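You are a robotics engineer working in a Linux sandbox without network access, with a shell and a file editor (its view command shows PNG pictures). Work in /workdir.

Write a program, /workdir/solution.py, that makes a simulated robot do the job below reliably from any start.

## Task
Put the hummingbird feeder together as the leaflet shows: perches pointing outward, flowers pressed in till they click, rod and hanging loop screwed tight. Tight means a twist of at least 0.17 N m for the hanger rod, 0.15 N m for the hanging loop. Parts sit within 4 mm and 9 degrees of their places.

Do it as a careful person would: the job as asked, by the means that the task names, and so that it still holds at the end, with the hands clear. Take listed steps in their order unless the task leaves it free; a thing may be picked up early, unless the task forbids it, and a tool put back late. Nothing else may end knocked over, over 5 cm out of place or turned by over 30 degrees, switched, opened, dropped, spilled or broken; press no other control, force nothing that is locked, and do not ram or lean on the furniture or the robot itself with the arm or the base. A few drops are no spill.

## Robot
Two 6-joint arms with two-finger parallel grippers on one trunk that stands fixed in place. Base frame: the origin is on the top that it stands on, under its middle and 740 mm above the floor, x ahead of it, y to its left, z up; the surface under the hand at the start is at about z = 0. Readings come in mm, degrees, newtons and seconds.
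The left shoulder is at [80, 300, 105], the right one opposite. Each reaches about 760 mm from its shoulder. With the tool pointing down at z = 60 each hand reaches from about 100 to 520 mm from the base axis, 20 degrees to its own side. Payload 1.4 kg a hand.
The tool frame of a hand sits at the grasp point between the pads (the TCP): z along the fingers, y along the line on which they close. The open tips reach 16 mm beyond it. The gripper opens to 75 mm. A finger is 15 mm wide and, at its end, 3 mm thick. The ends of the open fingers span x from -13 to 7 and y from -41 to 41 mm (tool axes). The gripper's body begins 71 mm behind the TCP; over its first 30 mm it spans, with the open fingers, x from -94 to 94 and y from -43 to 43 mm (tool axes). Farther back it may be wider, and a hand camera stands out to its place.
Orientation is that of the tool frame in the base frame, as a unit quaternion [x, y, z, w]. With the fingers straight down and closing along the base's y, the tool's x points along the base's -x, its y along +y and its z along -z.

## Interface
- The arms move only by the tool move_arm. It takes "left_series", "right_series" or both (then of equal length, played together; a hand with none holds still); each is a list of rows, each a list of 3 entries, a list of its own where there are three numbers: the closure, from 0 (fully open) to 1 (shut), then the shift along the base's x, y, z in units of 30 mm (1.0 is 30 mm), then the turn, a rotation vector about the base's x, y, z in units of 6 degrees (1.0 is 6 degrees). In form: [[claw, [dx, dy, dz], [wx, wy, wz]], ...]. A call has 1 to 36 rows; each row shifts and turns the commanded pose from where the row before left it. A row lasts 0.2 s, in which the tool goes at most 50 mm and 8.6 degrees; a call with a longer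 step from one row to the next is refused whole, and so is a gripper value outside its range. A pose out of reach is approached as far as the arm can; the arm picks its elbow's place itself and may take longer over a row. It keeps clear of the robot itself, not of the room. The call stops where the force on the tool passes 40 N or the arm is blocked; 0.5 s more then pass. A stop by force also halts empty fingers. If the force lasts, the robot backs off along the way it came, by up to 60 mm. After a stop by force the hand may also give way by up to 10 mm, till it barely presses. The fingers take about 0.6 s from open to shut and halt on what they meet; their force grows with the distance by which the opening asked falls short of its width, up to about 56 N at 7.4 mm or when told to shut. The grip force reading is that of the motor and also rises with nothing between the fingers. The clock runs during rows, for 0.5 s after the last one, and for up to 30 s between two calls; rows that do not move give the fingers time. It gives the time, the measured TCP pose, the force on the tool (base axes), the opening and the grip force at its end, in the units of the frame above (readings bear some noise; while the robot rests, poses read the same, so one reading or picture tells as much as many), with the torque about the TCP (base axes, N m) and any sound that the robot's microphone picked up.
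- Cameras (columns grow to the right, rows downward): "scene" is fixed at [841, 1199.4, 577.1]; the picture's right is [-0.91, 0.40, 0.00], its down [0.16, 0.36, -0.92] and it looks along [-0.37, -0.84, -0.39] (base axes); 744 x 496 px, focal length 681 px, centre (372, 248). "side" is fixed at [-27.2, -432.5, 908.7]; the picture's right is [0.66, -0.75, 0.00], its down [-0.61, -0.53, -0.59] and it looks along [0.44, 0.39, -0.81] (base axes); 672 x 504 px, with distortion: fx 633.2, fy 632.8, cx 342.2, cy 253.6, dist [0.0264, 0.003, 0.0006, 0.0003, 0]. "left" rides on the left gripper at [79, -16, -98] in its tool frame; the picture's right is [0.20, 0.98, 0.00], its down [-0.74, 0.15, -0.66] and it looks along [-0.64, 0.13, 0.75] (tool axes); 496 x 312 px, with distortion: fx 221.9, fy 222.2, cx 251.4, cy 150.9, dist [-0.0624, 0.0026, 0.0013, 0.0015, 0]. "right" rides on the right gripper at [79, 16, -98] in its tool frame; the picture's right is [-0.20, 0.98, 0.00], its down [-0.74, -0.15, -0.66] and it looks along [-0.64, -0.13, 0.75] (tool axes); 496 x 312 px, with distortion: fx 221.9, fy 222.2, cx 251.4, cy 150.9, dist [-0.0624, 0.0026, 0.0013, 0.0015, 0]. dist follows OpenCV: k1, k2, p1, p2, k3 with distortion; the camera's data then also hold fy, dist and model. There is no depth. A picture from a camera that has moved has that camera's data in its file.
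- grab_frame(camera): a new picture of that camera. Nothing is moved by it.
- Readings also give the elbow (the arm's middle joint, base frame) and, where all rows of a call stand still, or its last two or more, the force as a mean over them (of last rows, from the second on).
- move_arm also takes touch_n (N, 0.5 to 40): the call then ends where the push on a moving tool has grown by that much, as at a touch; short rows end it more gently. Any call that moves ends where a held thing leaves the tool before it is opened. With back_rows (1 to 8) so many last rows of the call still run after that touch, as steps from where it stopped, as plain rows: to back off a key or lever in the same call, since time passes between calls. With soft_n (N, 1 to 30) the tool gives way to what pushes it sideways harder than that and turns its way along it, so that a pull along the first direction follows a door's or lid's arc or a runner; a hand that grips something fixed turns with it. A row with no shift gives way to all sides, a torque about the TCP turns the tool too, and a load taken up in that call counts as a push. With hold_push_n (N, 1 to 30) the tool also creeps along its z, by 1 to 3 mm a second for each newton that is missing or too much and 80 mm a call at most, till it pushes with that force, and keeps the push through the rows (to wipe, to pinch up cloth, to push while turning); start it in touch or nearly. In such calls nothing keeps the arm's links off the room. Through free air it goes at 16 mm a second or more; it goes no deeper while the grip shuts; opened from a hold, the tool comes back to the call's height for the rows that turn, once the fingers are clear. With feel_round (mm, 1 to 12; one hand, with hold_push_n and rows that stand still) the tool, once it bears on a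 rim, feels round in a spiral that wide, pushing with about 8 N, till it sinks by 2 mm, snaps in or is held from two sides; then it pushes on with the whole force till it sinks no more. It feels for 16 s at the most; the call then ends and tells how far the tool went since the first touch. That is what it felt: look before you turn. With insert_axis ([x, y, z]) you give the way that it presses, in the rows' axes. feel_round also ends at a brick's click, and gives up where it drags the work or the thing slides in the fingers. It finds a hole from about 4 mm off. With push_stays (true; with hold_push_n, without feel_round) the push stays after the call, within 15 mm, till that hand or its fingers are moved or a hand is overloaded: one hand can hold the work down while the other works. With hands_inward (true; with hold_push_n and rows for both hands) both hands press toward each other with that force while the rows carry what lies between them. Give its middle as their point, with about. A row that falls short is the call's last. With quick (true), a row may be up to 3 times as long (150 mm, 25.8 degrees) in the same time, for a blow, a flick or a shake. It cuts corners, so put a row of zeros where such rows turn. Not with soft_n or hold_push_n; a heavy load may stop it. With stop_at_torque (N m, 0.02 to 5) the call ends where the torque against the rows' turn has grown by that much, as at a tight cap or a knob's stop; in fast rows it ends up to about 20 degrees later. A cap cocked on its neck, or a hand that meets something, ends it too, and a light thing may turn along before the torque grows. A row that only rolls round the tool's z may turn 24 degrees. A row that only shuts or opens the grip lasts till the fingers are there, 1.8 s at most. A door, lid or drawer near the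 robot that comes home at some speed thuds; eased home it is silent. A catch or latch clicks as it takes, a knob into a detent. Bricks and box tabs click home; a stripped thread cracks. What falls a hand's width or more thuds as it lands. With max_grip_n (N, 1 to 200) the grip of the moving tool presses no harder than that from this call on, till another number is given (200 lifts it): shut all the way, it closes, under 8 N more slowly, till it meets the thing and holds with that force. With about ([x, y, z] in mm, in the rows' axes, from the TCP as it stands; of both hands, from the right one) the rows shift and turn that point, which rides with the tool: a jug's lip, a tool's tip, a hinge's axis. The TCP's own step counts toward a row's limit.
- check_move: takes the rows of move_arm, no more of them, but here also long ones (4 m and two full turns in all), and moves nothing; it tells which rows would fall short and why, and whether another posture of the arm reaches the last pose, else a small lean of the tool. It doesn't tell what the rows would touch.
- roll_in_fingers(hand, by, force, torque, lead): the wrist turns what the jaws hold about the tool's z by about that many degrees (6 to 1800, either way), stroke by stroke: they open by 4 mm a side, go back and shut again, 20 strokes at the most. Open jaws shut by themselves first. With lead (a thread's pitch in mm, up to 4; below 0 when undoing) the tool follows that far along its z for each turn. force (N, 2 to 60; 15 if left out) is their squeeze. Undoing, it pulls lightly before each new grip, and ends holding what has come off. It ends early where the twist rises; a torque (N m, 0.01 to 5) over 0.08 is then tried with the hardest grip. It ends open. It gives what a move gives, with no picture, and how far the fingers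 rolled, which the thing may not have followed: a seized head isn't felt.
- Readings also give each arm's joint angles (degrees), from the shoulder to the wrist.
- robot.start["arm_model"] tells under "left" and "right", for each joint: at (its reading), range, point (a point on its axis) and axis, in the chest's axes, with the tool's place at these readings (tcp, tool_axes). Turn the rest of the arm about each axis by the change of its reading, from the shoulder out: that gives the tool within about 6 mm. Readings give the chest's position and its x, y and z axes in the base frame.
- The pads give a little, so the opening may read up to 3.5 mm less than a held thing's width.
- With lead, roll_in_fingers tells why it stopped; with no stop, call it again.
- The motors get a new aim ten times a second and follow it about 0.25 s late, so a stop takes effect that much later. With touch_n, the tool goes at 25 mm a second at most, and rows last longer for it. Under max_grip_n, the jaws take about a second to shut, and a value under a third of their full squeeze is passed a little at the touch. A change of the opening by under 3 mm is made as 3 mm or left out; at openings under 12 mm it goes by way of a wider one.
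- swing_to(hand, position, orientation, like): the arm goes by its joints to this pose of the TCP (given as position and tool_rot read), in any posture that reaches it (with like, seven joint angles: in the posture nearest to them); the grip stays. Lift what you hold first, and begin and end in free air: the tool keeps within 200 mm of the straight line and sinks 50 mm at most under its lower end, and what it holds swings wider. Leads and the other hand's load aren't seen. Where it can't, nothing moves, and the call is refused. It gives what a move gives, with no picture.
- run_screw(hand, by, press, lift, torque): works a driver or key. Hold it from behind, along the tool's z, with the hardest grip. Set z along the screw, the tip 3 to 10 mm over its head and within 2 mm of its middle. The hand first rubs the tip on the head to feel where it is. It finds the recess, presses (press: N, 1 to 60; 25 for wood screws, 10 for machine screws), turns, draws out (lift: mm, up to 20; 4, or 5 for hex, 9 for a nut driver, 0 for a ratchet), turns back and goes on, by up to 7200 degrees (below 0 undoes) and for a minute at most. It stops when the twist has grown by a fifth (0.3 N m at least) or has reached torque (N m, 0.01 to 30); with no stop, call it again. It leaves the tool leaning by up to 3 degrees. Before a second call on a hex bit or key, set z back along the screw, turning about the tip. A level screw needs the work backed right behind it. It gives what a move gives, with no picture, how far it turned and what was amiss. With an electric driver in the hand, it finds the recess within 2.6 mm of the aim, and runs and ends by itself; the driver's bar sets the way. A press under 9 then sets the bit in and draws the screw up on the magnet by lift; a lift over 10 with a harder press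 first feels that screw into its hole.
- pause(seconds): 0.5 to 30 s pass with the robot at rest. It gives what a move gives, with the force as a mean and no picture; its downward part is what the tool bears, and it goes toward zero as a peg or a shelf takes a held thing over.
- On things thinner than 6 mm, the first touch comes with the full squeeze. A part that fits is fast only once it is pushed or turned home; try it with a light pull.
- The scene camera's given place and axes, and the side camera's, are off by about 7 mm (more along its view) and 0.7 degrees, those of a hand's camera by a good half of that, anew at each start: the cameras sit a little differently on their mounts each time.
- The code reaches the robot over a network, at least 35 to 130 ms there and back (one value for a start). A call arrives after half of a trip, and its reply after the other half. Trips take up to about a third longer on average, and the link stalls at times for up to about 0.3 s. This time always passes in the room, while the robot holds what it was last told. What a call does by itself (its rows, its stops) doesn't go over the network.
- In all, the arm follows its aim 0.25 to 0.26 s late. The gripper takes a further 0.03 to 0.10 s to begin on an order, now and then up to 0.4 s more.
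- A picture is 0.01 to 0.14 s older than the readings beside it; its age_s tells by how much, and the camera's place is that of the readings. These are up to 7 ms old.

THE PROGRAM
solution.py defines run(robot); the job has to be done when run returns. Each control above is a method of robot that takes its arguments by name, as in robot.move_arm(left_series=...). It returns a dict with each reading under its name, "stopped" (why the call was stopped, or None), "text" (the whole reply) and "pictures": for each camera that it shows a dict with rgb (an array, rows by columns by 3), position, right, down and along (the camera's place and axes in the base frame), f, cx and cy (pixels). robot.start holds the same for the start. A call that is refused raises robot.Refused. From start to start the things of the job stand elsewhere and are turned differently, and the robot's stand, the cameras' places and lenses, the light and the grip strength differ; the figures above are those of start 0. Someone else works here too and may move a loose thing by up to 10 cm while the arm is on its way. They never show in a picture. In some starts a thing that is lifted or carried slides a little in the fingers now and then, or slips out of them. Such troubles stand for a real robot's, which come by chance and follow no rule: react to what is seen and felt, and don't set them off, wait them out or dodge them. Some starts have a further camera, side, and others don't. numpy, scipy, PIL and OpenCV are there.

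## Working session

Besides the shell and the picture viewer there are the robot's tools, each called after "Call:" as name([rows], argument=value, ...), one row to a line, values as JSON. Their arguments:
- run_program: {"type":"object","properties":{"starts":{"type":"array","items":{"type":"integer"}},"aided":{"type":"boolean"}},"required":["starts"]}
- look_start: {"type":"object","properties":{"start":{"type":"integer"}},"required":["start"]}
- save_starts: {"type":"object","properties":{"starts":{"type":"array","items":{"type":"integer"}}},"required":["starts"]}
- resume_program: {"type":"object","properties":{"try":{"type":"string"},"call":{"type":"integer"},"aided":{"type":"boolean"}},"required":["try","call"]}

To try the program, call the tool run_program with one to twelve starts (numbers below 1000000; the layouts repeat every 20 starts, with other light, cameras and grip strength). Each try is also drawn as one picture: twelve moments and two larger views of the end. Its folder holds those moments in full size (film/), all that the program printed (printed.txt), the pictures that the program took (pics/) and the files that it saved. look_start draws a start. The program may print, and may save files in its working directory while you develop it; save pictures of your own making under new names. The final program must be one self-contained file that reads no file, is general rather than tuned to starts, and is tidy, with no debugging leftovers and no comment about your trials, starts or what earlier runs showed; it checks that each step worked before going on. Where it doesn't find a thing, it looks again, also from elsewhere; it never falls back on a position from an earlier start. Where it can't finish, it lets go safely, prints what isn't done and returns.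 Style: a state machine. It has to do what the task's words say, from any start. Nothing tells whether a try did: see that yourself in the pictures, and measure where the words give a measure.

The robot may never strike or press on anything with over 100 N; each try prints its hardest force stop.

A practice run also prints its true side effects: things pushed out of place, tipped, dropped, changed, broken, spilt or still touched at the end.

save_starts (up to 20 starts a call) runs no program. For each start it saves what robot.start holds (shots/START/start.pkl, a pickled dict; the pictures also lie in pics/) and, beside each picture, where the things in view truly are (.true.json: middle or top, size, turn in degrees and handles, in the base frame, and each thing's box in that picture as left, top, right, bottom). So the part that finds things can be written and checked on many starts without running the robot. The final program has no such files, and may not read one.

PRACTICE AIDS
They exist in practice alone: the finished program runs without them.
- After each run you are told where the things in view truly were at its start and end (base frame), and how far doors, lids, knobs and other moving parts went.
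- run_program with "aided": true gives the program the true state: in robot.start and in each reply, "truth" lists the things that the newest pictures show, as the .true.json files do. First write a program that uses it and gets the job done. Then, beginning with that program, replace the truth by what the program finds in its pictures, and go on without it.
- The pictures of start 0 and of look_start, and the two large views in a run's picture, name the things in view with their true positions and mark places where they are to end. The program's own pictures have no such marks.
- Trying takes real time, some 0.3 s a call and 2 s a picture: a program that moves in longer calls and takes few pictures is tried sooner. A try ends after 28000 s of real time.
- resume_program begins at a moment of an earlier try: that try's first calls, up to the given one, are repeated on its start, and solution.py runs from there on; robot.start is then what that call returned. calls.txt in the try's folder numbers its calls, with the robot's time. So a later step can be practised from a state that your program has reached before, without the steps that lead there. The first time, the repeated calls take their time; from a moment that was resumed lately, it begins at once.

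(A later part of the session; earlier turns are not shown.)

```bash
cd /workdir; cat src/p00_head.py src/p10_mesh.py src/p15_parts.py src/p20_view.py
```

```text
"""Assembles the hummingbird feeder with two soft arms and their hand cameras."""
import copy
import itertools

import cv2
import numpy as np
from scipy.optimize import least_squares
from scipy.spatial.transform import Rotation

cv2.setNumThreads(1)

# ---------------------------------------------------------------- rigid motions
DEG = np.pi / 180
X_AXIS, Y_AXIS, UP = np.eye(3)
DOWNWARD = np.diag([-1.0, 1.0, -1.0])


def rx(a):
    c, s = np.cos(a), np.sin(a)
    return np.array([[1, 0, 0], [0, c, -s], [0, s, c]])


def ry(a):
    c, s = np.cos(a), np.sin(a)
    return np.array([[c, 0, s], [0, 1, 0], [-s, 0, c]])


def rz(a):
    c, s = np.cos(a), np.sin(a)
    return np.array([[c, -s, 0], [s, c, 0], [0, 0, 1]])


def rotation(vector):
    return cv2.Rodrigues(np.asarray(vector, float))[0]


def rotvec(R):
    return Rotation.from_matrix(R).as_rotvec()


def pose(R=None, p=(0, 0, 0)):
    T = np.eye(4)
    if R is not None:
        T[:3, :3] = R
    T[:3, 3] = p
    return T


def shift(x=0.0, y=0.0, z=0.0):
    return pose(None, (x, y, z))


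def inv(T):
    return pose(T[:3, :3].T, -T[:3, :3].T @ T[:3, 3])


def apply(T, points):
    return np.asarray(points, float) @ T[:3, :3].T + T[:3, 3]


def moved(T, by):
    return pose(T[:3, :3], T[:3, 3] + by)


def turned(T, R, about):
    return pose(R @ T[:3, :3], about + R @ (T[:3, 3] - about))


def norm(v):
    return float(np.linalg.norm(v))


def unit(v):
    v = np.asarray(v, float)
    return v / (np.linalg.norm(v, axis=-1, keepdims=True) + 1e-12)


def angle_between(a, b):
    return float(np.arccos(np.clip(unit(a) @ unit(b), -1, 1)))


def align(a, b):
    """The least rotation that takes direction a to direction b."""
    axis = np.cross(a, b)
    if norm(axis) < 1e-9:
        axis = np.cross(a, (0.3, 0.5, 0.8))
    return rotation(unit(axis) * angle_between(a, b))


def gap(A, B):
    """Distance (mm) and angle (degrees) between two poses."""
    cosine = (np.trace(A[:3, :3].T @ B[:3, :3]) - 1) / 2
    return norm(A[:3, 3] - B[:3, 3]), float(np.arccos(np.clip(cosine, -1, 1)) / DEG)


def blend(A, B, t):
    R = rotation(t * rotvec(B[:3, :3] @ A[:3, :3].T)) @ A[:3, :3]
    return pose(R, A[:3, 3] + t * (B[:3, 3] - A[:3, 3]))


def wrap(a, period=2 * np.pi):
    return (a + period / 2) % period - period / 2


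def heading(v):
    return float(np.arctan2(v[1], v[0]))


def sigmoid(x):
    return 1 / (1 + np.exp(-np.clip(x, -30, 30)))


# ---------------------------------------------------------------- meshes
GREEN, RED, YELLOW, ORANGE, BRASS, COPPER, BLACK, WOOD, HOLE, FINGER, NOTHING = range(11)


class Mesh:
    """Closed triangle surfaces with a material for each face."""

    def __init__(self, V, F, material):
        self.V, self.F, self.material = V, F, material
        self.N = unit(np.cross(V[F[:, 1]] - V[F[:, 0]], V[F[:, 2]] - V[F[:, 0]]))
        self._edges = None

    def __add__(self, other):
        return Mesh(np.vstack([self.V, other.V]), np.vstack([self.F, other.F + len(self.V)]),
                    np.concatenate([self.material, other.material]))

    def at(self, T):
        return Mesh(apply(T, self.V), self.F, self.material)

    def edges(self):
        """Vertex pairs, the two faces of each, and whether it is sharp and convex."""
        if self._edges is None:
            half = np.vstack([self.F[:, [0, 1]], self.F[:, [1, 2]], self.F[:, [2, 0]]])
            face = np.tile(np.arange(len(self.F)), 3)
            order = np.argsort(half.min(1) * len(self.V) + half.max(1), kind="stable")
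            E, f1, f2 = half[order[::2]], face[order[::2]], face[order[1::2]]
            bend = (self.N[f1] * self.N[f2]).sum(1)
            convex = (np.cross(self.N[f1], self.N[f2]) * (self.V[E[:, 1]] - self.V[E[:, 0]])).sum(1) > 0
            keep = bend < 0.99999
            self._edges = E[keep], f1[keep], f2[keep], bend[keep] < 0.75, convex[keep]
        return self._edges


def union(meshes):
    return sum(meshes[1:], meshes[0])


def loft(rings, material, closed=False):
    """The solid through rings of equally many points that run anticlockwise, lowest first."""
    n, m = len(rings[0]), len(rings)
    i, j = np.arange(n), (np.arange(n) + 1) % n
    V, F = list(rings), []
    for k in range(m if closed else m - 1):
        a, b = k * n, (k + 1) % m * n
        F += [np.c_[a + i, a + j, b + j], np.c_[a + i, b + j, b + i]]
    if not closed:
        V += [rings[0].mean(0)[None], rings[-1].mean(0)[None]]
        F += [np.c_[j, i, 0 * i + m * n], np.c_[(m - 1) * n + i, (m - 1) * n + j, 0 * i + m * n + 1]]
    F = np.vstack(F)
    return Mesh(np.vstack(V), F, np.full(len(F), material))


def circle(r, z, n=24):
    a = np.arange(n) * 2 * np.pi / n
    r = r * (1 + (np.pi / n) ** 2 / 3)
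    return np.c_[r * np.cos(a), r * np.sin(a), np.full(n, float(z))]


def square(side, z, n=24):
    ring = circle(1, z, n)
    ring[:, :2] *= side / 2 / np.abs(ring[:, :2]).max(1, keepdims=True)
    return ring


def rect(x0, x1, y0, y1, z):
    return np.array([[x0, y0, z], [x1, y0, z], [x1, y1, z], [x0, y1, z]], float)


def box(x0, x1, y0, y1, z0, z1, material):
    return loft([rect(x0, x1, y0, y1, z0), rect(x0, x1, y0, y1, z1)], material)


def lathe(profile, material, n=24, closed=False):
    return loft([circle(r, z, n) for r, z in profile], material, closed)


def fourfold(mesh):
    return union([mesh.at(pose(rz(k * np.pi / 2))) for k in range(4)])


def cast(V, F, rays):
    """Face and depth at which rays from the origin meet a mesh; face -1 where they miss."""
    A, B, C = V[F[:, 0]], V[F[:, 1]], V[F[:, 2]]
    planes = np.stack([np.cross(B, C), np.cross(C, A), np.cross(A, B)])
    volume = (planes[0] * A).sum(1)
    flat = V[:, :2] / np.maximum(V[:, 2:], 1.0)
    near = (flat[F].max(1) >= rays[:, :2].min(0)) & (flat[F].min(1) <= rays[:, :2].max(0))
    front = np.flatnonzero((volume < -1e-6) & near.all(1))
    if not len(front):
        return np.full(len(rays), -1), np.full(len(rays), np.inf)
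    planes = (planes[:, front] / volume[front, None]).astype(np.float32)
    a, b, c = (rays.astype(np.float32) @ p.T for p in planes)
    nearness = (a + b + c) * (np.minimum(np.minimum(a, b), c) >= -1e-7)
    best = nearness.argmax(1)
    nearness = nearness[np.arange(len(rays)), best]
    return np.where(nearness > 0, front[best], -1), 1 / np.maximum(nearness, 1e-9)


# ---------------------------------------------------------------- the parts (mm, each standing on z = 0)
SOCKET_R, SOCKET_Z, PORT_R, RIM_Z = 86.3, 26.3, 50.2, 34.5


def make_basin():
    bowl = lathe([(58, 0), (64.3, 8), (71.3, 29), (71.3, RIM_Z), (63.4, RIM_Z), (63.9, 7.7)], GREEN, 40)
    socket = [rect(SOCKET_R - 4.3, SOCKET_R + 4.3, -4.3, 4.3, z) for z in (SOCKET_Z, 10)]
    lug = loft([rect(65, 95, -8.9, 8.9, z) for z in (9.3, SOCKET_Z)] + socket, GREEN)
    return bowl + fourfold(lug) + box(-7.05, 7.05, -7.05, 7.05, 2, 51.2, GREEN) + lathe([(2.85, 50), (2.85, 67.2), (2, 68)], BRASS, 12)


def make_cover():
    rings = [circle(74.5, 0, 40), circle(74.5, 5.6, 40), circle(16.8, 5.6, 40), circle(16.8, 19.6, 40), square(15.1, 19.6, 40), square(15.1, 0, 40)]
    return loft(rings, RED, True) + fourfold(lathe([(5, 5.1), (5, 5.63)], HOLE, 12).at(shift(PORT_R)))


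def make_flower():
    a = np.arange(40) * 9 * DEG
    off = wrap(a, 72 * DEG)
    r = 8.0 * np.cos(off) + np.sqrt(7.5 ** 2 - (8.0 * np.sin(off)) ** 2)
    petals = loft([np.c_[r * np.cos(a), r * np.sin(a), 0 * a + z] for z in (11.4, 19.3)], YELLOW)
    return petals + lathe([(2.7, 0), (4.4, 3), (4.4, 12)], YELLOW, 12) + lathe([(5.5, 18), (5.5, 21)], ORANGE, 12)


def make_perch():
    peg = loft([rect(-s, s, -s, s, z) for s, z in ((3.35, 0), (4.05, 3.5), (4.05, 17))], BLACK)
    arm = lathe([(2.87, 0), (2.87, 32.3)], BLACK, 10).at(pose(ry(np.pi / 2), (0, 0, 24.9)))
    bar = lathe([(2.85, -21), (2.85, 21)], BLACK, 10).at(pose(rx(np.pi / 2), (32.3, 0, 24.9)))
    return peg + box(-6.7, 6.7, -6.7, 6.7, 16.5, 29.5, BLACK) + arm + bar


def make_moat():
    return lathe([(25, 0), (25, 19.6), (22.5, 19.6), (22.5, 3), (7.3, 3), (7.3, 19.6), (3.4, 19.6), (3.4, 0)], COPPER, 28, True)


def make_rod():
    return lathe([(12.3, 0), (12.3, 14.3), (4, 20.7), (4, 72), (9.3, 72), (9.3, 75.5), (2.8, 75.5), (2.8, 107)], BRASS, 16)


def make_loop():
    a = np.arange(8) * np.pi / 4
    ring = lathe(list(zip(14.2 + 2.5 * np.cos(a), 2.5 * np.sin(a))), BRASS, 16, True).at(pose(rx(np.pi / 2), (0, 0, 34)))
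    return lathe([(3.4, 10), (3.4, 0), (10.3, 0), (10.3, 14), (4, 21)], BRASS, 16) + ring


# ---------------------------------------------------------------- pictures
class View:
    """A picture, the pose T of its camera, and what stands in front of the things looked for."""

    def __init__(self, picture, T=None, blockers=None):
        self.rgb = np.asarray(picture["rgb"]).astype(np.float32)
        self.height, self.width = self.rgb.shape[:2]
        self.focal = np.array([picture["f"], picture.get("fy", picture["f"])], float)
        self.centre = np.array([picture["cx"], picture["cy"]], float) - 0.5
        self.dist = np.asarray(picture.get("dist", np.zeros(5)), float)
        self.T = stated_pose(picture) if T is None else T
        self.blockers = blockers
        self.white = None
        self._maps = {}

    def pixels(self, P):
        """Pixels of points that are given in the camera's frame."""
        x, y = (P[:, :2] / np.maximum(P[:, 2:], 1.0)).T
        k1, k2, p1, p2, k3 = self.dist
        r2 = np.minimum(x * x + y * y, 3.0)
        k = 1 + r2 * (k1 + r2 * (k2 + r2 * k3))
        return np.c_[x * k + 2 * p1 * x * y + p2 * (r2 + 2 * x * x),
                     y * k + 2 * p2 * x * y + p1 * (r2 + 2 * y * y)] * self.focal + self.centre

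    def project(self, points):
        return self.pixels(apply(inv(self.T), np.atleast_2d(points)))

    def rays(self, pixels):
        """Directions in the camera's frame, with a depth of one."""
        pixels = np.atleast_2d(pixels)
        rays = np.c_[(pixels - self.centre) / self.focal, np.ones(len(pixels))]
        for _ in range(8):
            rays[:, :2] += (pixels - self.pixels(rays)) / self.focal
        return rays

    def on_level(self, pixels, z):
        """Where the rays through pixels meet the level plane at height z."""
        d = self.rays(pixels) @ self.T[:3, :3].T
        return self.T[:3, 3] + d * ((z - self.T[2, 3]) / np.minimum(d[:, 2], -1e-3))[:, None]

    def inside(self, pixels, border=0):
        return ((pixels >= border) & (pixels <= np.array([self.width, self.height]) - 1 - border)).all(-1)

    def tones(self):
        """Log lightness, redness and yellowness of each pixel, measured from the table's."""
        if "tones" not in self._maps:
            r, g, b = cv2.split(np.log(cv2.GaussianBlur(self.rgb, (0, 0), 0.6) + 8))
            tones = np.dstack([(r + g + b) / 3, r - g, g - b])
            if self.white is None:
                sample = tones[::4, ::4].reshape(-1, 3)
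                plain = (np.abs(sample[:, 1]) < 0.22) & (np.abs(sample[:, 2]) < 0.3)
                plain &= sample[:, 0] > np.percentile(sample[:, 0], 80) - 0.7
                self.white = np.median(sample[plain] if plain.sum() > 50 else sample, 0)
            self._maps["tones"] = cv2.split(tones - self.white.astype(np.float32))
        return self._maps["tones"]

    def chance(self, material):
        """How much each pixel looks like a material, from 0 to 1."""
        if material not in self._maps:
            self._maps[material] = colour_chance(material, *self.tones()).astype(np.float32)
        return self._maps[material]


def stated_pose(picture):
    u, _, v = np.linalg.svd(np.stack([picture["right"], picture["down"], picture["along"]], 1))
    return pose(u @ v, picture["position"])


def colour_chance(material, light, red, yellow):
    if material == GREEN:
        return sigmoid((-red - 0.22) / 0.05)
    if material == RED:
        return sigmoid((red - 0.45) / 0.08) * sigmoid((0.3 * red - yellow) / 0.06)
    if material == YELLOW:
        return sigmoid((yellow - 0.42) / 0.08) * sigmoid((0.08 + 0.16 * yellow - red) / 0.04)
    if material == BRASS:
        return sigmoid((yellow + 0.5 * red - 0.42) / 0.08) * sigmoid((0.8 * yellow - red) / 0.06)
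    if material in (COPPER, ORANGE):
        return sigmoid((red - 0.26) / 0.05) * sigmoid((red - 0.45 * yellow) / 0.05)
    if material in (BLACK, FINGER):
        return sigmoid((-light - 0.6) / 0.12) * sigmoid((0.3 - np.hypot(red + 0.08, yellow + 0.1)) / 0.05)
    if material == WOOD:
        return sigmoid((yellow - 0.08) / 0.025) * sigmoid((0.45 - yellow) / 0.05) * sigmoid((0.25 - np.abs(red)) / 0.04)
    return np.full_like(light, 0.5)


def sample(image, pixels):
    pixels = pixels.astype(np.float32)
    return cv2.remap(image, pixels[..., 0], pixels[..., 1], cv2.INTER_LINEAR, borderMode=cv2.BORDER_REPLICATE)


# ---------------------------------------------------------------- fitting models to edges
class Outline:
    """Points on the edges of a posed mesh that a view can see, with what lies on either side."""

    def __init__(self, view, mesh, T, others=None, most=260):
        C = inv(view.T) @ T
        V = apply(C, mesh.V)
        E, f1, f2, sharp, convex = mesh.edges()
        facing = ((mesh.N @ C[:3, :3].T) * V[mesh.F[:, 0]]).sum(1) < 0
        a, b = V[E[:, 0]], V[E[:, 1]]
        shown = np.where(facing[f1] == facing[f2], sharp & facing[f1], convex)
        shown = np.flatnonzero(shown & (np.minimum(a[:, 2], b[:, 2]) > 15))
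        pa, pb = view.pixels(a[shown]), view.pixels(b[shown])
        length = np.linalg.norm(pb - pa, axis=1) * (view.inside(pa, -40) | view.inside(pb, -40))
        ends = np.cumsum(length)
        total = ends[-1] if len(ends) else 0.0
        self.spacing = max(1.5, total / most)
        along = np.arange(self.spacing / 2, total, self.spacing)
        k = np.searchsorted(ends, along)
        t = (1 - (ends[k] - along) / length[k])[:, None]
        self.edge, self.t = E[shown[k]], t
        P = a[shown[k]] * (1 - t) + b[shown[k]] * t
        self.pixel = view.pixels(P)
        tangent = unit(view.pixels(P + 0.3 * unit(b[shown[k]] - a[shown[k]])) - self.pixel)
        self.normal = np.c_[tangent[:, 1], -tangent[:, 0]]
        self.point = apply(inv(C), P)
        self.inner = self.outer = np.zeros(len(P), int)
        self.all = len(P)
        if not len(P):
            return
        F, material, N = mesh.F, mesh.material, mesh.N @ C[:3, :3].T
        for extra in (None if others is None else others.at(inv(view.T)), view.blockers):
            if extra is not None:
                F, V = np.vstack([F, extra.F + len(V)]), np.vstack([V, extra.V])
                material, N = np.concatenate([material, extra.material]), np.vstack([N, extra.N])
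        ray = P / P[:, 2:]
        aside = np.c_[1.3 * self.normal / view.focal, np.zeros(len(P))]
        face, depth = (v.reshape(3, -1) for v in cast(V, F, np.vstack([ray, ray - aside, ray + aside])))
        flip = depth[2] < depth[1]
        self.normal[flip] *= -1
        near, far = np.where(flip, face[2], face[1]), np.where(flip, face[1], face[2])
        material = np.append(material, NOTHING)
        self.inner, self.outer = material[near], material[far]
        step = np.abs(depth[1] - depth[2]) > 0.03 * P[:, 2]
        distinct = (self.inner != self.outer) | step | ((N[near] * N[far]).sum(1) < 0.85)
        own = ((near >= 0) & (near < len(mesh.F))) | ((far >= 0) & (far < len(mesh.F)) & (self.inner != FINGER))
        self.keep((depth[0] > P[:, 2] - 0.8) & (near >= 0) & own & distinct & view.inside(self.pixel, 2))

    def keep(self, which):
        for name in ("edge", "t", "pixel", "normal", "point", "inner", "outer"):
            setattr(self, name, getattr(self, name)[which])

    def border(self):
        """Which points part two materials that differ in colour."""
        alike = np.isin(self.inner, (BLACK, FINGER)) & np.isin(self.outer, (BLACK, FINGER))
        return (self.inner != self.outer) & ~alike


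def edge_candidates(view, outline, reach):
    """Offsets along each normal at which the picture has an edge, and how well each one suits."""
    steps = np.arange(-reach - 3, reach + 3.01, 0.5)
    line = outline.pixel[:, None] + steps[None, :, None] * outline.normal[:, None]
    beside = outline.normal[:, None, ::-1] * [1, -1]
    colour = (sample(view.rgb, line - beside) + sample(view.rgb, line) + sample(view.rgb, line + beside)) / 3
    slope = np.linalg.norm(colour[:, 8:-4] + colour[:, 7:-5] - colour[:, 5:-7] - colour[:, 4:-8], axis=2) / 2
    lightness = np.minimum(colour[:, 9:-3].mean(2), colour[:, 3:-9].mean(2))
    before, middle, after = slope[:, :-2], slope[:, 1:-1], slope[:, 2:]
    peak = (middle > before) & (middle >= after)
    offset = steps[7:-7] + 0.25 * np.clip((after - before) / (2 * middle - before - after + 1e-6), -1, 1)
    strength = (middle / (5 + 0.12 * lightness[:, 1:-1])) ** 2
    suits = np.zeros_like(middle)
    border = outline.border()
    for inner, outer in set(zip(outline.inner, outline.outer)):
        rows = (outline.inner == inner) & (outline.outer == outer)
        mine = sample(view.chance(outer if inner == HOLE else inner), line[rows])
        low, high = (mine[:, 2:-12] + mine[:, 4:-10]) / 2, (mine[:, 12:-2] + mine[:, 10:-4]) / 2
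        if inner == HOLE:
            suits[rows] = 0.8 * high
        elif outer == HOLE:
            suits[rows] = 0.8 * low
        elif border[rows][0]:
            suits[rows] = low * (1 - high) + 0.08 * low + 0.01
        else:
            suits[rows] = 0.4 * low * high
    return offset, peak * suits * strength / (1 + strength) * view.inside(line[:, 7:-7], 1)


def pixel_jacobian(view, T, outline, pivot):
    """Offsets of the outline's points along their normals, and their change with a small motion."""
    world = apply(T, outline.point)
    P = apply(inv(view.T), world)
    n = outline.normal * view.focal
    along = np.c_[n, -(n * P[:, :2]).sum(1) / P[:, 2]] / P[:, 2:] @ view.T[:3, :3].T
    offset = ((view.pixels(P) - outline.pixel) * outline.normal).sum(1)
    return offset, np.c_[along, np.cross(world - pivot, along)]


def match(candidates, offset, blur):
    """Each point's distance to the edge that it most likely belongs to, and its weight."""
    where, suits = candidates
    miss = where - offset[:, None]
    weight = suits * np.exp(-0.5 * (miss / blur) ** 2)
    sharp = weight ** 2
    return (sharp * miss).sum(1) / (sharp.sum(1) + 1e-12), weight.sum(1) / (weight.sum(1) + 0.15)


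def spread(shift_mm, turn_deg, axes=None):
    """The information matrix of a pose that is known to these tolerances along the given axes."""
    info = np.diag(1 / np.r_[np.broadcast_to(shift_mm, 3), np.broadcast_to(turn_deg, 3) * DEG] ** 2)
    frame = np.kron(np.eye(2), np.eye(3) if axes is None else axes)
    return frame @ info @ frame.T


def difference(T, prior, centre):
    return np.r_[apply(T, centre) - apply(prior, centre), rotvec(T[:3, :3] @ prior[:3, :3].T)]


class Fit:
    """A fitted pose T; score is the share of the model's border that the pictures bear out."""

    def __init__(self, T, score=0.0, seen=0.0, info=None):
        self.T, self.score, self.seen, self.info = T, score, seen, info


def fit(views, mesh, T, info, others=None, reach=8, prior=None, centre=None, most=260):
    """Moves a mesh from pose T until its edges lie on those of the pictures."""
    prior = T if prior is None else prior
    centre = (mesh.V.min(0) + mesh.V.max(0)) / 2 if centre is None else centre
    for span in [r for r in (16, 8, 4) if r <= reach] + [2.5]:
        outlines = [(v, o) for v in views for o in [Outline(v, mesh, T, others, most)] if len(o.point)]
        if not outlines:
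            return Fit(T)
        found = [edge_candidates(v, o, span) for v, o in outlines]
        for blur in np.geomspace(span * 0.55, max(span * 0.22, 0.6), 5):
            pivot = apply(T, centre)
            H, g = info.copy(), -info @ difference(T, prior, centre)
            good = count = 0.0
            for (view, outline), candidates in zip(outlines, found):
                offset, J = pixel_jacobian(view, T, outline, pivot)
                miss, weight = match(candidates, offset, blur)
                border = outline.border()
                good += outline.spacing * (weight[border] > 0.5).sum()
                count += outline.spacing * border.sum()
                weight = weight * min(outline.spacing / 4, 1) / (0.7 * blur) ** 2
                H += J.T @ (J * weight[:, None])
                g += J.T @ (weight * miss)
            step = np.linalg.solve(H, g)
            T = moved(turned(T, rotation(step[3:]), pivot), step[:3])
    return Fit(T, good / max(count, 1), count, H)


def best_shift(view, mesh, T, reach, others=None):
    """Slides a mesh across the picture to where its colours agree best with it."""
    outline = Outline(view, mesh, T, others, 200)
    outline.keep(outline.border() & (outline.inner != HOLE))
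    if len(outline.point) < 8:
        return T
    stride = max(1.5, reach / 14)
    steps = np.arange(-reach, reach + 0.1, stride)
    shifts = np.stack(np.meshgrid(steps, steps), -1).reshape(-1, 1, 2)
    score = -0.08 * len(outline.point) * (shifts[:, 0] ** 2).sum(1) / reach ** 2
    for material in set(outline.inner):
        rows = outline.inner == material
        at, across = outline.pixel[rows] + shifts, max(1.8, 0.8 * stride) * outline.normal[rows]
        score += (sample(view.chance(material), at - across) - sample(view.chance(material), at + across)).sum(1)
    middle = outline.pixel.mean(0)
    before, after = view.rays([middle, middle + shifts[score.argmax(), 0]]) @ view.T[:3, :3].T
    return turned(T, align(before, after), view.T[:3, 3])
```

```bash
cd /workdir; cat src/p30_body.py src/p40_arm.py
```

```text
# ---------------------------------------------------------------- the arms' geometry
SIDES = {"left": 1, "right": -1}
LOWEST = np.array([-148, -88, 2, -88, -88, -118]) * DEG
HIGHEST = np.array([148, 118, 175, 88, 88, 118]) * DEG
WRIST_TO_TCP = np.array([44.0, 0.0, 166.2])
FOREARM, FOREARM_BEND = np.hypot(60, 245), np.arctan2(60, 245)
WIDEST = 75.0

# A finger in slices along the tool's z: z, back edge, front edge, inner face, outer face.
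FINGER_SLICES = np.array([[-55, -82, 6.8, 4.0, 23.0], [-48, -64, 6.7, 3.2, 21.8], [-33, -46.2, 6.7, 2.0, 15.7],
                          [-18, -33.5, 6.9, 1.2, 8.7], [-3, -18.8, 6.4, 0.0, 5.6], [8, -9.7, 6.4, 0.0, 3.9],
                          [13, -4.9, 6.6, 0.0, 2.5], [14, -2.2, 4.5, 0.0, 2.0]])


def spins(axis, angles):
    """A stack of rotations about one axis of the frame."""
    i, j = (axis + 1) % 3, (axis + 2) % 3
    T = np.tile(np.eye(4), (len(angles), 1, 1))
    T[:, i, i] = T[:, j, j] = np.cos(angles)
    T[:, j, i] = np.sin(angles)
    T[:, i, j] = -T[:, j, i]
    return T


def link_frames(side, Q):
    """Frames of the upper arm, forearm, wrist, wrist's end and tool for rows of joint angles."""
    a, b, c, d, e, f = np.atleast_2d(Q).T
    upper = shift(60, 300 * side) @ spins(2, a) @ shift(20, 0, 105) @ spins(1, b)
    fore = upper @ shift(z=264) @ spins(1, c)
    wrist = fore @ shift(-60, 0, 245) @ spins(1, d)
    end = wrist @ shift(z=74) @ spins(0, -e)
    return upper, fore, wrist, end, end @ spins(2, f) @ shift(*WRIST_TO_TCP)


def forward(side, q):
    return link_frames(side, q)[-1][0]


def inverse(side, T):
    """Joint angles for a tool pose or a stack of them; NaN where the arm is too short."""
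    R = T[..., :3, :3]
    W = T[..., :3, 3] - R @ WRIST_TO_TCP - (60, 300 * side, 0)
    a = np.arctan2(W[..., 1], W[..., 0])
    ahead = np.cos(a)[..., None] * R[..., 0, :] + np.sin(a)[..., None] * R[..., 1, :]
    across = np.cos(a)[..., None] * R[..., 1, :] - np.sin(a)[..., None] * R[..., 0, :]
    pitch = np.arctan2(ahead[..., 2], R[..., 2, 2]) % (2 * np.pi)
    r = np.hypot(W[..., 0], W[..., 1]) - 20 - 74 * np.sin(pitch)
    z = W[..., 2] - 105 - 74 * np.cos(pitch)
    cosine = (r * r + z * z - 264 ** 2 - FOREARM ** 2) / (2 * 264 * FOREARM)
    bend = np.arccos(np.where(np.abs(cosine) < 1, cosine, np.nan))
    b = np.arctan2(r, z) - np.arctan2(FOREARM * np.sin(bend), 264 + FOREARM * np.cos(bend))
    c = bend + FOREARM_BEND
    return np.stack([a, b, c, pitch - b - c, np.arcsin(np.clip(across[..., 2], -1, 1)),
                     np.arctan2(across[..., 0], across[..., 1])], -1)


def room_in_joints(Q):
    """Degrees left to the nearest joint limit or to the stretched elbow."""
    room = np.minimum(np.minimum(Q - LOWEST, HIGHEST - Q).min(-1), Q[..., 2] - FOREARM_BEND - 15 * DEG) / DEG
    return np.where(np.isnan(room), -99.0, room)


def jacobian(side, q):
    """Shift (mm) and turn of the tool for a radian of each joint."""
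    T = link_frames(side, q + 1e-5 * np.vstack([np.zeros(6), np.eye(6)]))[-1]
    turn = T[1:, :3, :3] @ T[0, :3, :3].T
    return np.c_[T[1:, :3, 3] - T[0, :3, 3], turn[:, 2, 1], turn[:, 0, 2], turn[:, 1, 0]].T / 1e-5


def weight_torques(side, q):
    """About what the arm's own weight does to each joint, in N m."""
    _, fore, wrist, _, tool = link_frames(side, q + 1e-4 * np.vstack([np.zeros(6), np.eye(6)]))
    height = 0.9 * (tool @ (-35, 0, -100, 1))[:, 2] + 1.2 * wrist[:, 2, 3] + 1.5 * fore[:, 2, 3]
    return (height[0] - height[1:]) * 98.1


def finger_mesh(width, material=FINGER):
    return union([loft([rect(back, front, *sorted((s * (width / 2 + inner), s * (width / 2 + outer))), z)
                        for z, back, front, inner, outer in FINGER_SLICES], material) for s in (1, -1)])


def jaw_base_mesh(width):
    return box(-90, 7.5, -width / 2 - 25, width / 2 + 25, -62, -46, FINGER) + box(-90, 10, -50, 50, -85, -58, FINGER)


def string_of_balls(start, end, radius, count):
    return np.c_[np.linspace(start, end, count), np.full(count, float(radius))]


def finger_balls():
    """Balls (x, y, z, radius) that fill the finger on the +y side of shut jaws."""
    balls = []
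    for z in (13.5, 10, 6, 1.5, -4, -10, -17, -25, -34, -44, -54):
        back, front, inner, outer = (np.interp(z, FINGER_SLICES[:, 0], FINGER_SLICES[:, k]) for k in range(1, 5))
        r, y = (outer - inner) / 2, (outer + inner) / 2
        balls.append(string_of_balls((back + r, y, z), (front - r, y, z), r, int((front - back) / (2.5 + 1.3 * r)) + 1))
    return np.vstack(balls)


FINGER_BALLS = finger_balls()
LINK_BALLS = [string_of_balls((0, 0, 30), (0, 0, 264), 45, 5),
              np.vstack([string_of_balls((-60, 0, 30), (-60, 0, 190), 38, 4), [[-60, 0, 245, 45]]]),
              np.array([[-50, 0, 74, 42], [0, 0, 45, 36]], float),
              np.array([[0, 0, 0, 38], [0, 0, 40, 36]], float)]


def hand_balls(side, width):
    """Balls that fill the fingers, the gripper's body and its camera, in the tool's frame."""
    finger = FINGER_BALLS + (0, width / 2, 0, 0)
    rail = [(x, y, -72, 14) for x in (-78, -55, -32, -5) for y in (-34, -12, 12, 34)]
    rest = [(-44, 0, -98, 36), (-75, 0, -95, 20), (5, -6 * side, -110, 8), (25, -9 * side, -110, 8),
            (45, -12 * side, -110, 8), (62, -14 * side, -110, 8), (88, -18 * side, -108, 21)]
    return np.vstack([finger, finger * (1, -1, 1, 1), rail, rest])


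def carry(frames, balls):
    """Balls in each of a stack of frames."""
    centres = balls[:, :3] @ frames[:, :3, :3].transpose(0, 2, 1) + frames[:, None, :3, 3]
    return np.concatenate([centres, np.broadcast_to(balls[:, 3:], centres.shape[:2] + (1,))], -1)


def stated_mount(side):
    return stated_pose({"right": (0.202 * side, 0.979, 0), "down": (-0.739, 0.153 * side, -0.657),
                        "along": (-0.643, 0.132 * side, 0.754), "position": (78.7, -16.2 * side, -98.8)})


# ---------------------------------------------------------------- moving an arm
STIFFNESS = np.array([80, 80, 80, 10, 10, 10.0])                # N m for a radian
FRICTION = np.array([0.18, 0.72, 0.68, 0.62, 0.6, 0.48]) * DEG  # how far a joint trails its aim
GIVE = np.array([0.04, 0.04, 0.05, 0.33, 0.7, 0.4]) * DEG      # unread bending for a N m
PLAY = np.array([0.1, 0.05, 0.01, 0.01, 0.03, 0.05]) * DEG      # unread slack in the gears


class Trouble(Exception):
    """A step did not work out; the state machine decides what to try next."""


class Arm:
    """One arm. Poses are true ones: the readings are corrected by what calibration has found."""

    def __init__(self, robot, name):
        self.robot, self.name, self.side = robot, name, SIDES[name]
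        self.base, self.offsets, self.mount = np.eye(4), np.zeros(6), stated_mount(self.side)
        self.middle = np.zeros(6)      # of each joint's friction band
        self.rest = np.zeros(6)        # force and torque that are read with nothing touching
        self.touching = False
        self.closure, self.squeeze = 0.0, 200
        self.load = self.hold = None   # the thing in the fingers, and its pose in the tool's frame
        self.sounds = []
        self.take(robot.start)
        self.aim = self.read.copy()

    def take(self, reply):
        self.reply, key = reply, self.name + "_"
        self.read = inverse(self.side, pose(Rotation.from_quat(reply[key + "tool_rot"]).as_matrix(), reply[key + "position"]))
        self.felt = np.r_[reply.get(key + "mean force", reply[key + "wrist_force"]), reply[key + "ft_torque"]]
        self.width = reply[key + "grip_width"]

    def torques(self, q, wrench):
        return jacobian(self.side, q).T @ (wrench * [1e-3, 1e-3, 1e-3, 1, 1, 1])

    @property
    def wrench(self):
        """Force and torque on the tool since it was last free."""
        return self.felt - self.rest

    @property
    def bent(self):
        """The joint angles as read, with the bending and slack that the motors don't see."""
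        load = weight_torques(self.side, self.read) + self.touching * self.torques(self.read, self.wrench)
        return self.read + GIVE * load - PLAY * np.tanh((self.aim - self.read) / (0.1 * DEG))

    @property
    def q(self):
        return self.bent + self.offsets

    @property
    def pose(self):
        return self.tools(self.q)[0]

    def tools(self, Q):
        return self.base @ link_frames(self.side, Q)[-1]

    def reach(self, tools):
        return inverse(self.side, inv(self.base) @ tools)

    def body(self, Q, tool_balls):
        """Balls that fill the whole arm, for each of some postures."""
        return np.concatenate([carry(self.base @ F, balls) for F, balls in zip(link_frames(self.side, Q), LINK_BALLS + [tool_balls])], 1)

    def balls(self, width=None):
        balls = hand_balls(self.side, self.width if width is None else width)
        return balls if self.load is None else np.vstack([balls, carry(self.hold[None], self.load.kind.balls)[0]])

    def resync(self):
        """Gives the arm an absolute aim where it stands, in free air."""
        T = forward(self.side, self.read)
        self.aim, self.middle = self.read.copy(), np.zeros(6)
        self.take(self.robot.swing_to(hand=self.name, position=T[:3, 3].tolist(),
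                                      orientation=Rotation.from_matrix(T[:3, :3]).as_quat().tolist()))

    def rows(self, aims):
        rows, before = [], forward(self.side, self.aim)
        for T in link_frames(self.side, aims)[-1]:
            step, turn = (T[:3, 3] - before[:3, 3]) / 30, rotvec(T[:3, :3] @ before[:3, :3].T) / (6 * DEG)
            parts = int(max(norm(step) / 1.6, norm(turn) / 1.4)) + 1
            rows += [[self.closure, (step / parts).tolist(), (turn / parts).tolist()]] * parts
            before = T
        return rows

    def send(self, aims, still=2):
        """Plays joint aims, one a row; raises Trouble if the robot did not go through with them."""
        aims = np.clip(aims, LOWEST + 0.3 * DEG, HIGHEST - 0.3 * DEG)
        rows = self.rows(aims) + [[self.closure, [0, 0, 0], [0, 0, 0]]] * still
        for first in range(0, len(rows), 36):
            reply = self.robot.move_arm(**{self.name + "_series": rows[first:first + 36]}, max_grip_n=self.squeeze)
            self.take(reply)
            self.sounds += [str(v) for k, v in reply.items() if "sound" in k]
            short = [k for k in reply if "out of reach" in k]
            if reply["stopped"] or short:
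                self.aim, self.middle = self.read.copy(), np.zeros(6)
                raise Trouble(f"the {self.name} arm was stopped: {reply['stopped'] or short[0]}")
        self.aim = aims[-1].copy()

    def follow(self, path, push=None, still=2):
        """Goes through true joint angles, leading each joint by its friction, and exerts the wrench push."""
        start, read = self.q, self.read
        spring = 0 if push is None else self.torques(start, push) / STIFFNESS
        unread = start - read + GIVE * (weight_torques(self.side, path[-1]) - weight_torques(self.side, start)) * np.linspace(0, 1, len(path) + 1)[1:, None]
        lead, at, aims = np.clip(self.aim - read - self.middle - spring, -FRICTION, FRICTION), start.copy(), []
        for q, off in zip(path, unread):
            moving = np.abs(q - at) > 0.02 * DEG
            lead, at = np.where(moving, FRICTION * np.sign(q - at), lead), np.where(moving, q, at)
            aims.append(q - off + self.middle + lead + spring)
        self.send(np.array(aims), still)
        if not self.touching:
            lag = self.aim - self.read
            went = (self.read - read) * np.sign(lead) > 0.12 * DEG
            self.middle = np.where(went, lag - lead, np.clip(self.middle, lag - FRICTION, lag + FRICTION))
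            self.rest = self.felt.copy()

    def straight(self, A, B, step=8.0, turn=3.0):
        """Joint angles along the straight way between two poses."""
        count = int(max(np.array(gap(A, B)) / (step, turn))) + 1
        return self.reach(np.array([blend(A, B, (k + 1) / count) for k in range(count)]))

    def line(self, T, step=8.0, push=None, still=2):
        path = self.straight(self.pose, T, step)
        if room_in_joints(path).min() < -4:
            raise Trouble(f"the {self.name} arm cannot go straight there")
        self.follow(path, push, still)

    def settle(self, T, tolerance=0.5, tries=7):
        """Steers on to a pose till the readings agree with it."""
        for _ in range(tries):
            off, twist = gap(self.pose, T)
            if off < tolerance and twist < 0.5 + tolerance:
                break
            self.line(T)

    def travel(self, corners):
        """Goes by the joints through corner postures, easing in and out of each leg."""
        path, at = [], self.q
        for q in corners:
            tools = self.tools(np.linspace(at, q, 9))
            length = np.sum([gap(A, B) for A, B in zip(tools, tools[1:])], 0)
            count = int(max(length / (32, 6.2))) + 2
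            t = np.arange(1, count + 1) / count
            path += list(at + (t - 0.5 * np.sin(2 * np.pi * t) / (2 * np.pi))[:, None] * (q - at))
            at = q
        self.follow(np.array(path))

    def grip(self, width, squeeze=200):
        self.closure, self.squeeze = float(np.clip(1 - width / WIDEST, 0, 1)), squeeze
        self.send(self.aim[None], 2)

    def picture(self):
        """A view through the hand's camera, with the fingers as what blocks it."""
        view = View(self.robot.grab_frame(camera=self.name)["pictures"][self.name], self.pose @ self.mount,
                    (finger_mesh(self.width) + jaw_base_mesh(self.width)).at(inv(self.mount)))
        view.arm, view.bent, view.opening = self, self.bent, self.width
        return view
```

```bash
cd /workdir; cat src/p50_world.py src/p60_calib.py
```

```text
# ---------------------------------------------------------------- things and the room they take
def block(x0, x1, y0, y1, z0, z1, T=np.eye(4)):
    low, high = np.array([x0, y0, z0], float), np.array([x1, y1, z1], float)
    return inv(T @ shift(*(low + high) / 2)), (high - low) / 2, 0.0


def drum(r, z0, z1, T=np.eye(4)):
    return block(-r, r, -r, r, z0, z1, T)[:2] + (r,)


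def distance_to(solids, points):
    """Signed distance from points to the nearest of some blocks and drums."""
    nearest = np.full(len(points), np.inf)
    for frame, half, rounding in solids:
        x, y, z = (np.abs(apply(frame, points)) - half + (rounding, rounding, 0)).T
        flat = np.hypot(np.maximum(x, 0), np.maximum(y, 0)) + np.minimum(np.maximum(x, y), 0) - rounding
        nearest = np.minimum(nearest, np.hypot(np.maximum(flat, 0), np.maximum(z, 0)) + np.minimum(np.maximum(flat, z), 0))
    return nearest


class Kind:
    """A sort of thing: its mesh for the cameras and its solids for keeping clear of it."""

    def __init__(self, name, mesh, solids):
        self.name, self.mesh, self.solids = name, mesh, solids
        self.centre = (mesh.V.min(0) + mesh.V.max(0)) / 2
        self.size = np.linalg.norm(mesh.V - self.centre, axis=1).max()
        ends = mesh.V[mesh.edges()[0]]
        points = np.vstack([ends[:, 0] + t * (ends[:, 1] - ends[:, 0]) for t in (0, 0.25, 0.5, 0.75)])
        points = points[np.unique(np.round(points / (self.size / 3.5)), axis=0, return_index=True)[1]]
        self.balls = np.c_[points, np.full(len(points), 2.0)]


QUARTERS = [pose(rz(k * np.pi / 2)) for k in range(4)]
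BASIN = Kind("basin", make_basin(), [drum(71.3, 0, RIM_Z), block(-95, 95, -9, 9, 9, SOCKET_Z), block(-9, 9, -95, 95, 9, SOCKET_Z),
                                     drum(9, 0, 51.2), drum(3, 0, 68)])
COVER = Kind("cover", make_cover(), [drum(74.5, 0, 5.6), drum(16.8, 0, 19.6)])
FLOWER = Kind("flower", make_flower(), [drum(4.4, 0, 12), drum(14.8, 11.4, 19.3), drum(5.5, 12, 21)])
PERCH = Kind("perch", make_perch(), [block(-4, 4, -4, 4, 0, 17), block(-6.7, 6.7, -6.7, 6.7, 16.5, 30),
                                     block(0, 32, -2.9, 2.9, 22, 27.8), block(29.4, 35.2, -21, 21, 22, 27.8)])
MOAT = Kind("moat", make_moat(), [drum(25, 0, 19.6)])
ROD = Kind("rod", make_rod(), [drum(12.3, 0, 17), drum(4, 0, 72), drum(9.3, 72, 75.5), drum(2.8, 0, 107)])
LOOP = Kind("loop", make_loop(), [drum(10.3, 0, 17), drum(16.7, -2.5, 2.5, pose(rx(np.pi / 2), (0, 0, 34)))])


class Thing:
    """Something on the table. Once it is mounted, place is its pose in the basin's frame."""

    def __init__(self, kind, T):
        self.kind, self.T, self.place = kind, T, None

    @property
    def centre(self):
        return apply(self.T, self.kind.centre)


STAND = [drum(62, 0, 150, shift(60, 300 * side)) for side in (1, -1)] + [drum(62, 0, 70), drum(28, 0, 900)]


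class World:
    def __init__(self, arms):
        self.arms, self.things = arms, []

    def all(self, kind):
        return [thing for thing in self.things if thing.kind is kind]

    def other(self, arm):
        return next(a for a in self.arms if a is not arm)

    def clearance(self, arm, Q, tool_balls, skip=(), other=True, far=45.0):
        """For each posture, the least distance from the arm to the table, the things and the rest of the robot."""
        balls = arm.body(Q, tool_balls)
        centres, radii = balls[..., :3], balls[..., 3] + 0.4 * np.clip(balls[..., 3] - 4, 0, 10)
        room = np.minimum(centres[..., 2] - radii, far)
        carried = [a.load for a in self.arms]
        for thing in self.things:
            if thing not in skip and thing not in carried:
                close = ((centres - thing.centre) ** 2).sum(-1) < (thing.kind.size + radii + far) ** 2
                room[close] = np.minimum(room[close], distance_to(thing.kind.solids, apply(inv(thing.T), centres[close])) - radii[close])
        upper, links = len(LINK_BALLS[0]), sum(map(len, LINK_BALLS[:2]))
        close = centres[..., 0] < 125 + radii + far
        close[:, :links] = False
        room[close] = np.minimum(room[close], distance_to(STAND, centres[close]) - radii[close])
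        big = links + np.flatnonzero(radii[0, links:] > 8)
        room = np.minimum(room.min(1), ball_gaps(balls[:, big], balls[:, :upper]))
        if other:
            mate = self.other(arm)
            theirs = mate.body(mate.q, mate.balls())
            room = np.minimum(room, ball_gaps(coarse(balls), coarse(theirs)) - 15)
        return room

    def way(self, arm, goal, tool_balls):
        """Corner postures of a way to a goal posture, as high and wide of things as is handy."""
        start = arm.q
        ends = self.clearance(arm, np.array([start, goal]), tool_balls)

        def strain(a, b):
            """The cost of a leg; infinite if it comes too near anything."""
            Q = np.linspace(a, b, int(np.abs((b - a) * LEVERS).sum() / 16) + 2)
            away = np.abs((Q[:, None] - [start, goal]) * LEVERS).sum(-1)
            need = np.minimum((np.minimum(ends, 14) - 1.5 + 0.06 * away).min(1), 14)
            room = self.clearance(arm, Q, tool_balls)
            return np.inf if (room < need).any() else 16 * (1 + 5 * (1 - room / 45)).sum()

        def cost(corners):
            return sum(strain(a, b) for a, b in zip([start] + corners, corners)) + 60 * len(corners)

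        def lifted(q, share):
            return q + share * (RAISED - q) * (0, 1, 1, 0.5, 0, 0)

        ways = [[goal]] + [[lifted(start, s), lifted(goal, s), goal] for s in (0.2, 0.45, 1)] + [[lifted((start + goal) / 2, 0.4), goal]]
        random = np.random.default_rng(0)
        for _ in range(12):
            costs = [cost(corners) for corners in ways]
            if min(costs) < np.inf:
                return ways[int(np.argmin(costs))]
            ways = [[np.clip(lifted(q, random.uniform()) + random.normal(0, 0.3, 6), LOWEST + 0.1, HIGHEST - 0.1) for q in (start, goal)] + [goal]
                    for _ in range(8)]
        raise Trouble(f"no free way for the {arm.name} arm")

    def go(self, arm, goal):
        """Takes an arm to a tool pose or a posture through free air."""
        arm.touching = False
        arm.travel(self.way(arm, goal if goal.ndim == 1 else arm.reach(goal), arm.balls()))

    def park(self, arm):
        q = RAISED + (arm.side * 40 * DEG, 0, 0, 0, 0, 0)
        if np.abs(arm.q - q).max() > 8 * DEG:
            self.go(arm, q)


RAISED = np.array([0, -22, 62, 75, 0, 0]) * DEG
LEVERS = np.array([450, 450, 400, 260, 180, 130.0])


def coarse(balls):
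    """Fewer balls for the same body: the small ones are thinned out and swollen."""
    small = np.flatnonzero(balls[0, :, 3] <= 8)
    return np.concatenate([np.delete(balls, small, 1), balls[:, small[::5]] + (0, 0, 0, 5)], 1)


def ball_gaps(A, B):
    """The least gap between two sets of balls, for each of a stack of postures."""
    squares = (A[..., :3] ** 2).sum(-1)[..., None] + (B[..., :3] ** 2).sum(-1)[:, None] - 2 * A[..., :3] @ B[..., :3].transpose(0, 2, 1)
    return (np.sqrt(np.maximum(squares, 0)) - A[..., 3:] - B[:, None, :, 3]).min((1, 2))


# ---------------------------------------------------------------- calibration
def vantages(world, arm, point, near, far, count=500, room=25.0, steepest=55, seed=0):
    """Postures, drawn at random, from which the hand's camera sees a point between the open fingers."""
    random = np.random.default_rng(seed)
    lean, toward, roll = random.uniform(0, 1, (3, count)) * [[steepest * DEG], [2 * np.pi], [2 * np.pi]]
    tools = spins(2, toward) @ spins(1, lean) @ spins(2, roll) @ pose(DOWNWARD)
    seen = np.c_[random.uniform(-0.12, 0.12, count), random.uniform(-0.38, -0.25, count), np.ones(count)]
    seen = apply(arm.mount, seen * random.uniform(near, far, (count, 1)))
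    tools[:, :3, 3] = point - np.einsum("nij,nj->ni", tools[:, :3, :3], seen)
    eyes = (tools @ arm.mount)[:, :3, 3]
    Q = arm.reach(tools)
    Q = Q[(room_in_joints(Q) > 6) & (np.abs(Q[:, 4]) < 62 * DEG) & (unit(eyes - point)[:, 2] > 0.5)]
    return Q[world.clearance(arm, Q, arm.balls()) >= room] if len(Q) else Q


def varied(Q, start, count):
    """Some of the postures, far apart from each other, in a handy order."""
    weights, chosen = np.array([1, 1, 1, 1.5, 1.5, 0.6]), [Q[np.linalg.norm(Q - Q.mean(0), axis=1).argmin()]]
    while len(chosen) < min(count, len(Q)):
        chosen.append(Q[np.linalg.norm((Q[:, None] - chosen) * weights, axis=2).min(1).argmax()])
    tour = [start]
    while chosen:
        tour.append(chosen.pop(int(np.abs((np.array(chosen) - tour[-1]) * LEVERS).sum(1).argmin())))
    return tour[1:]


def whitener(info, shift_mm, turn_deg):
    """Scales a pose's misfit by its uncertainty, with a floor for what the models leave out."""
    return np.linalg.cholesky(np.linalg.inv(np.linalg.inv(info) + np.linalg.inv(spread(shift_mm, turn_deg)))).T


def fit_fingers(arm, views):
    """Where an arm's own open fingers lie in its pictures, in the frame of the stated camera mount."""
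    mount, mesh = stated_mount(arm.side), finger_mesh(WIDEST, BLACK)
    own = [copy.copy(view) for view in views if view.arm is arm and view.opening > WIDEST - 0.5][-6:]
    for view in own:
        view.T, view.blockers = mount, jaw_base_mesh(WIDEST).at(inv(mount))
    return fit(own, mesh, np.eye(4), spread(4, 0.35), reach=16, centre=mount[:3, 3])


class Sighting:
    """A level-standing thing as fitted in one view, in the frame of that view's camera."""

    def __init__(self, view, thing, found):
        self.arm, self.bent, self.thing = view.arm, view.bent, thing
        self.T = inv(view.T) @ found.T
        self.scale = whitener(found.info, 0.4, 0.12) @ np.kron(np.eye(2), view.T[:3, :3])


CALIBRATION_SPREAD = np.r_[4, 4, 4, np.array([0.3, 0.3, 0.3, 0.7, 0.5, 0.5, 2.5, 2.5, 2.5, 0.3, 0.6]) * DEG, 4, 4, 4]


def arm_model(side, x):
    """Base, joint offsets and camera mount for parameters in units of their usual spread."""
    mount_shift, mount_turn, offsets, lean, tcp_shift = np.split(x * CALIBRATION_SPREAD, [3, 6, 12, 14])
    R, q = rx(lean[0]) @ ry(lean[1] - 0.8 * DEG), np.array([0, 25, 76, 79, 0, 0]) * DEG
    base = pose(R, forward(side, q)[:3, 3] + tcp_shift - R @ forward(side, q + offsets)[:3, 3])
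    return base, offsets, shift(*mount_shift) @ stated_mount(side) @ pose(rotation(mount_turn))


def calibrate(arms, sightings, fingers):
    """Sets the arms' models and the things' poses so that all sightings agree. Returns each one's misfit."""
    things = list(dict.fromkeys(s.thing for s in sightings))
    size = len(CALIBRATION_SPREAD)
    order = [k for arm in arms for k, s in enumerate(sightings) if s.arm is arm]

    def placed(x):
        return {thing: pose(rz(turn * DEG + heading(thing.T[:3, 0])), (thing.T[0, 3] + dx, thing.T[1, 3] + dy, 0))
                for thing, (dx, dy, turn) in zip(things, x[size * len(arms):].reshape(-1, 3))}

    def misfits(x):
        poses, seen, own = placed(x), [], []
        for arm, values in zip(arms, np.split(x[:size * len(arms)], len(arms))):
            base, offsets, mount = arm_model(arm.side, values)
            mine = [s for s in sightings if s.arm is arm]
            cameras = base @ link_frames(arm.side, np.array([s.bent for s in mine]) + offsets)[-1] @ mount
            expected, found = np.linalg.inv(cameras) @ [poses[s.thing] for s in mine], np.array([s.T for s in mine])
            shifts = [((a - b) @ np.r_[s.thing.kind.centre, 1])[:3] for a, b, s in zip(expected, found, mine)]
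            turns = rotvec(expected[:, :3, :3] @ found[:, :3, :3].transpose(0, 2, 1))
            seen += [s.scale @ miss for s, miss in zip(mine, np.c_[shifts, turns])]
            stated = stated_mount(arm.side)
            own.append(whitener(fingers[arm].info, 0.4, 0.25) @ difference(stated @ inv(mount), fingers[arm].T, stated[:3, 3]))
        return np.array(seen + own)

    x = np.zeros(size * len(arms) + 3 * len(things))
    weights = np.r_[np.ones(size * len(arms)), np.full(3 * len(things), 0.02)]
    for tolerance in (30, 2.5):
        x = least_squares(lambda x: np.r_[misfits(x).ravel(), x * weights], x, loss="cauchy", f_scale=tolerance, ftol=1e-4, max_nfev=25).x
    result = np.linalg.norm(misfits(x), axis=1)[np.argsort(order)]
    for thing, T in placed(x).items():
        thing.T = T
    for arm, values in zip(arms, np.split(x[:size * len(arms)], len(arms))):
        arm.base, arm.offsets, arm.mount = arm_model(arm.side, values)
    return result
```

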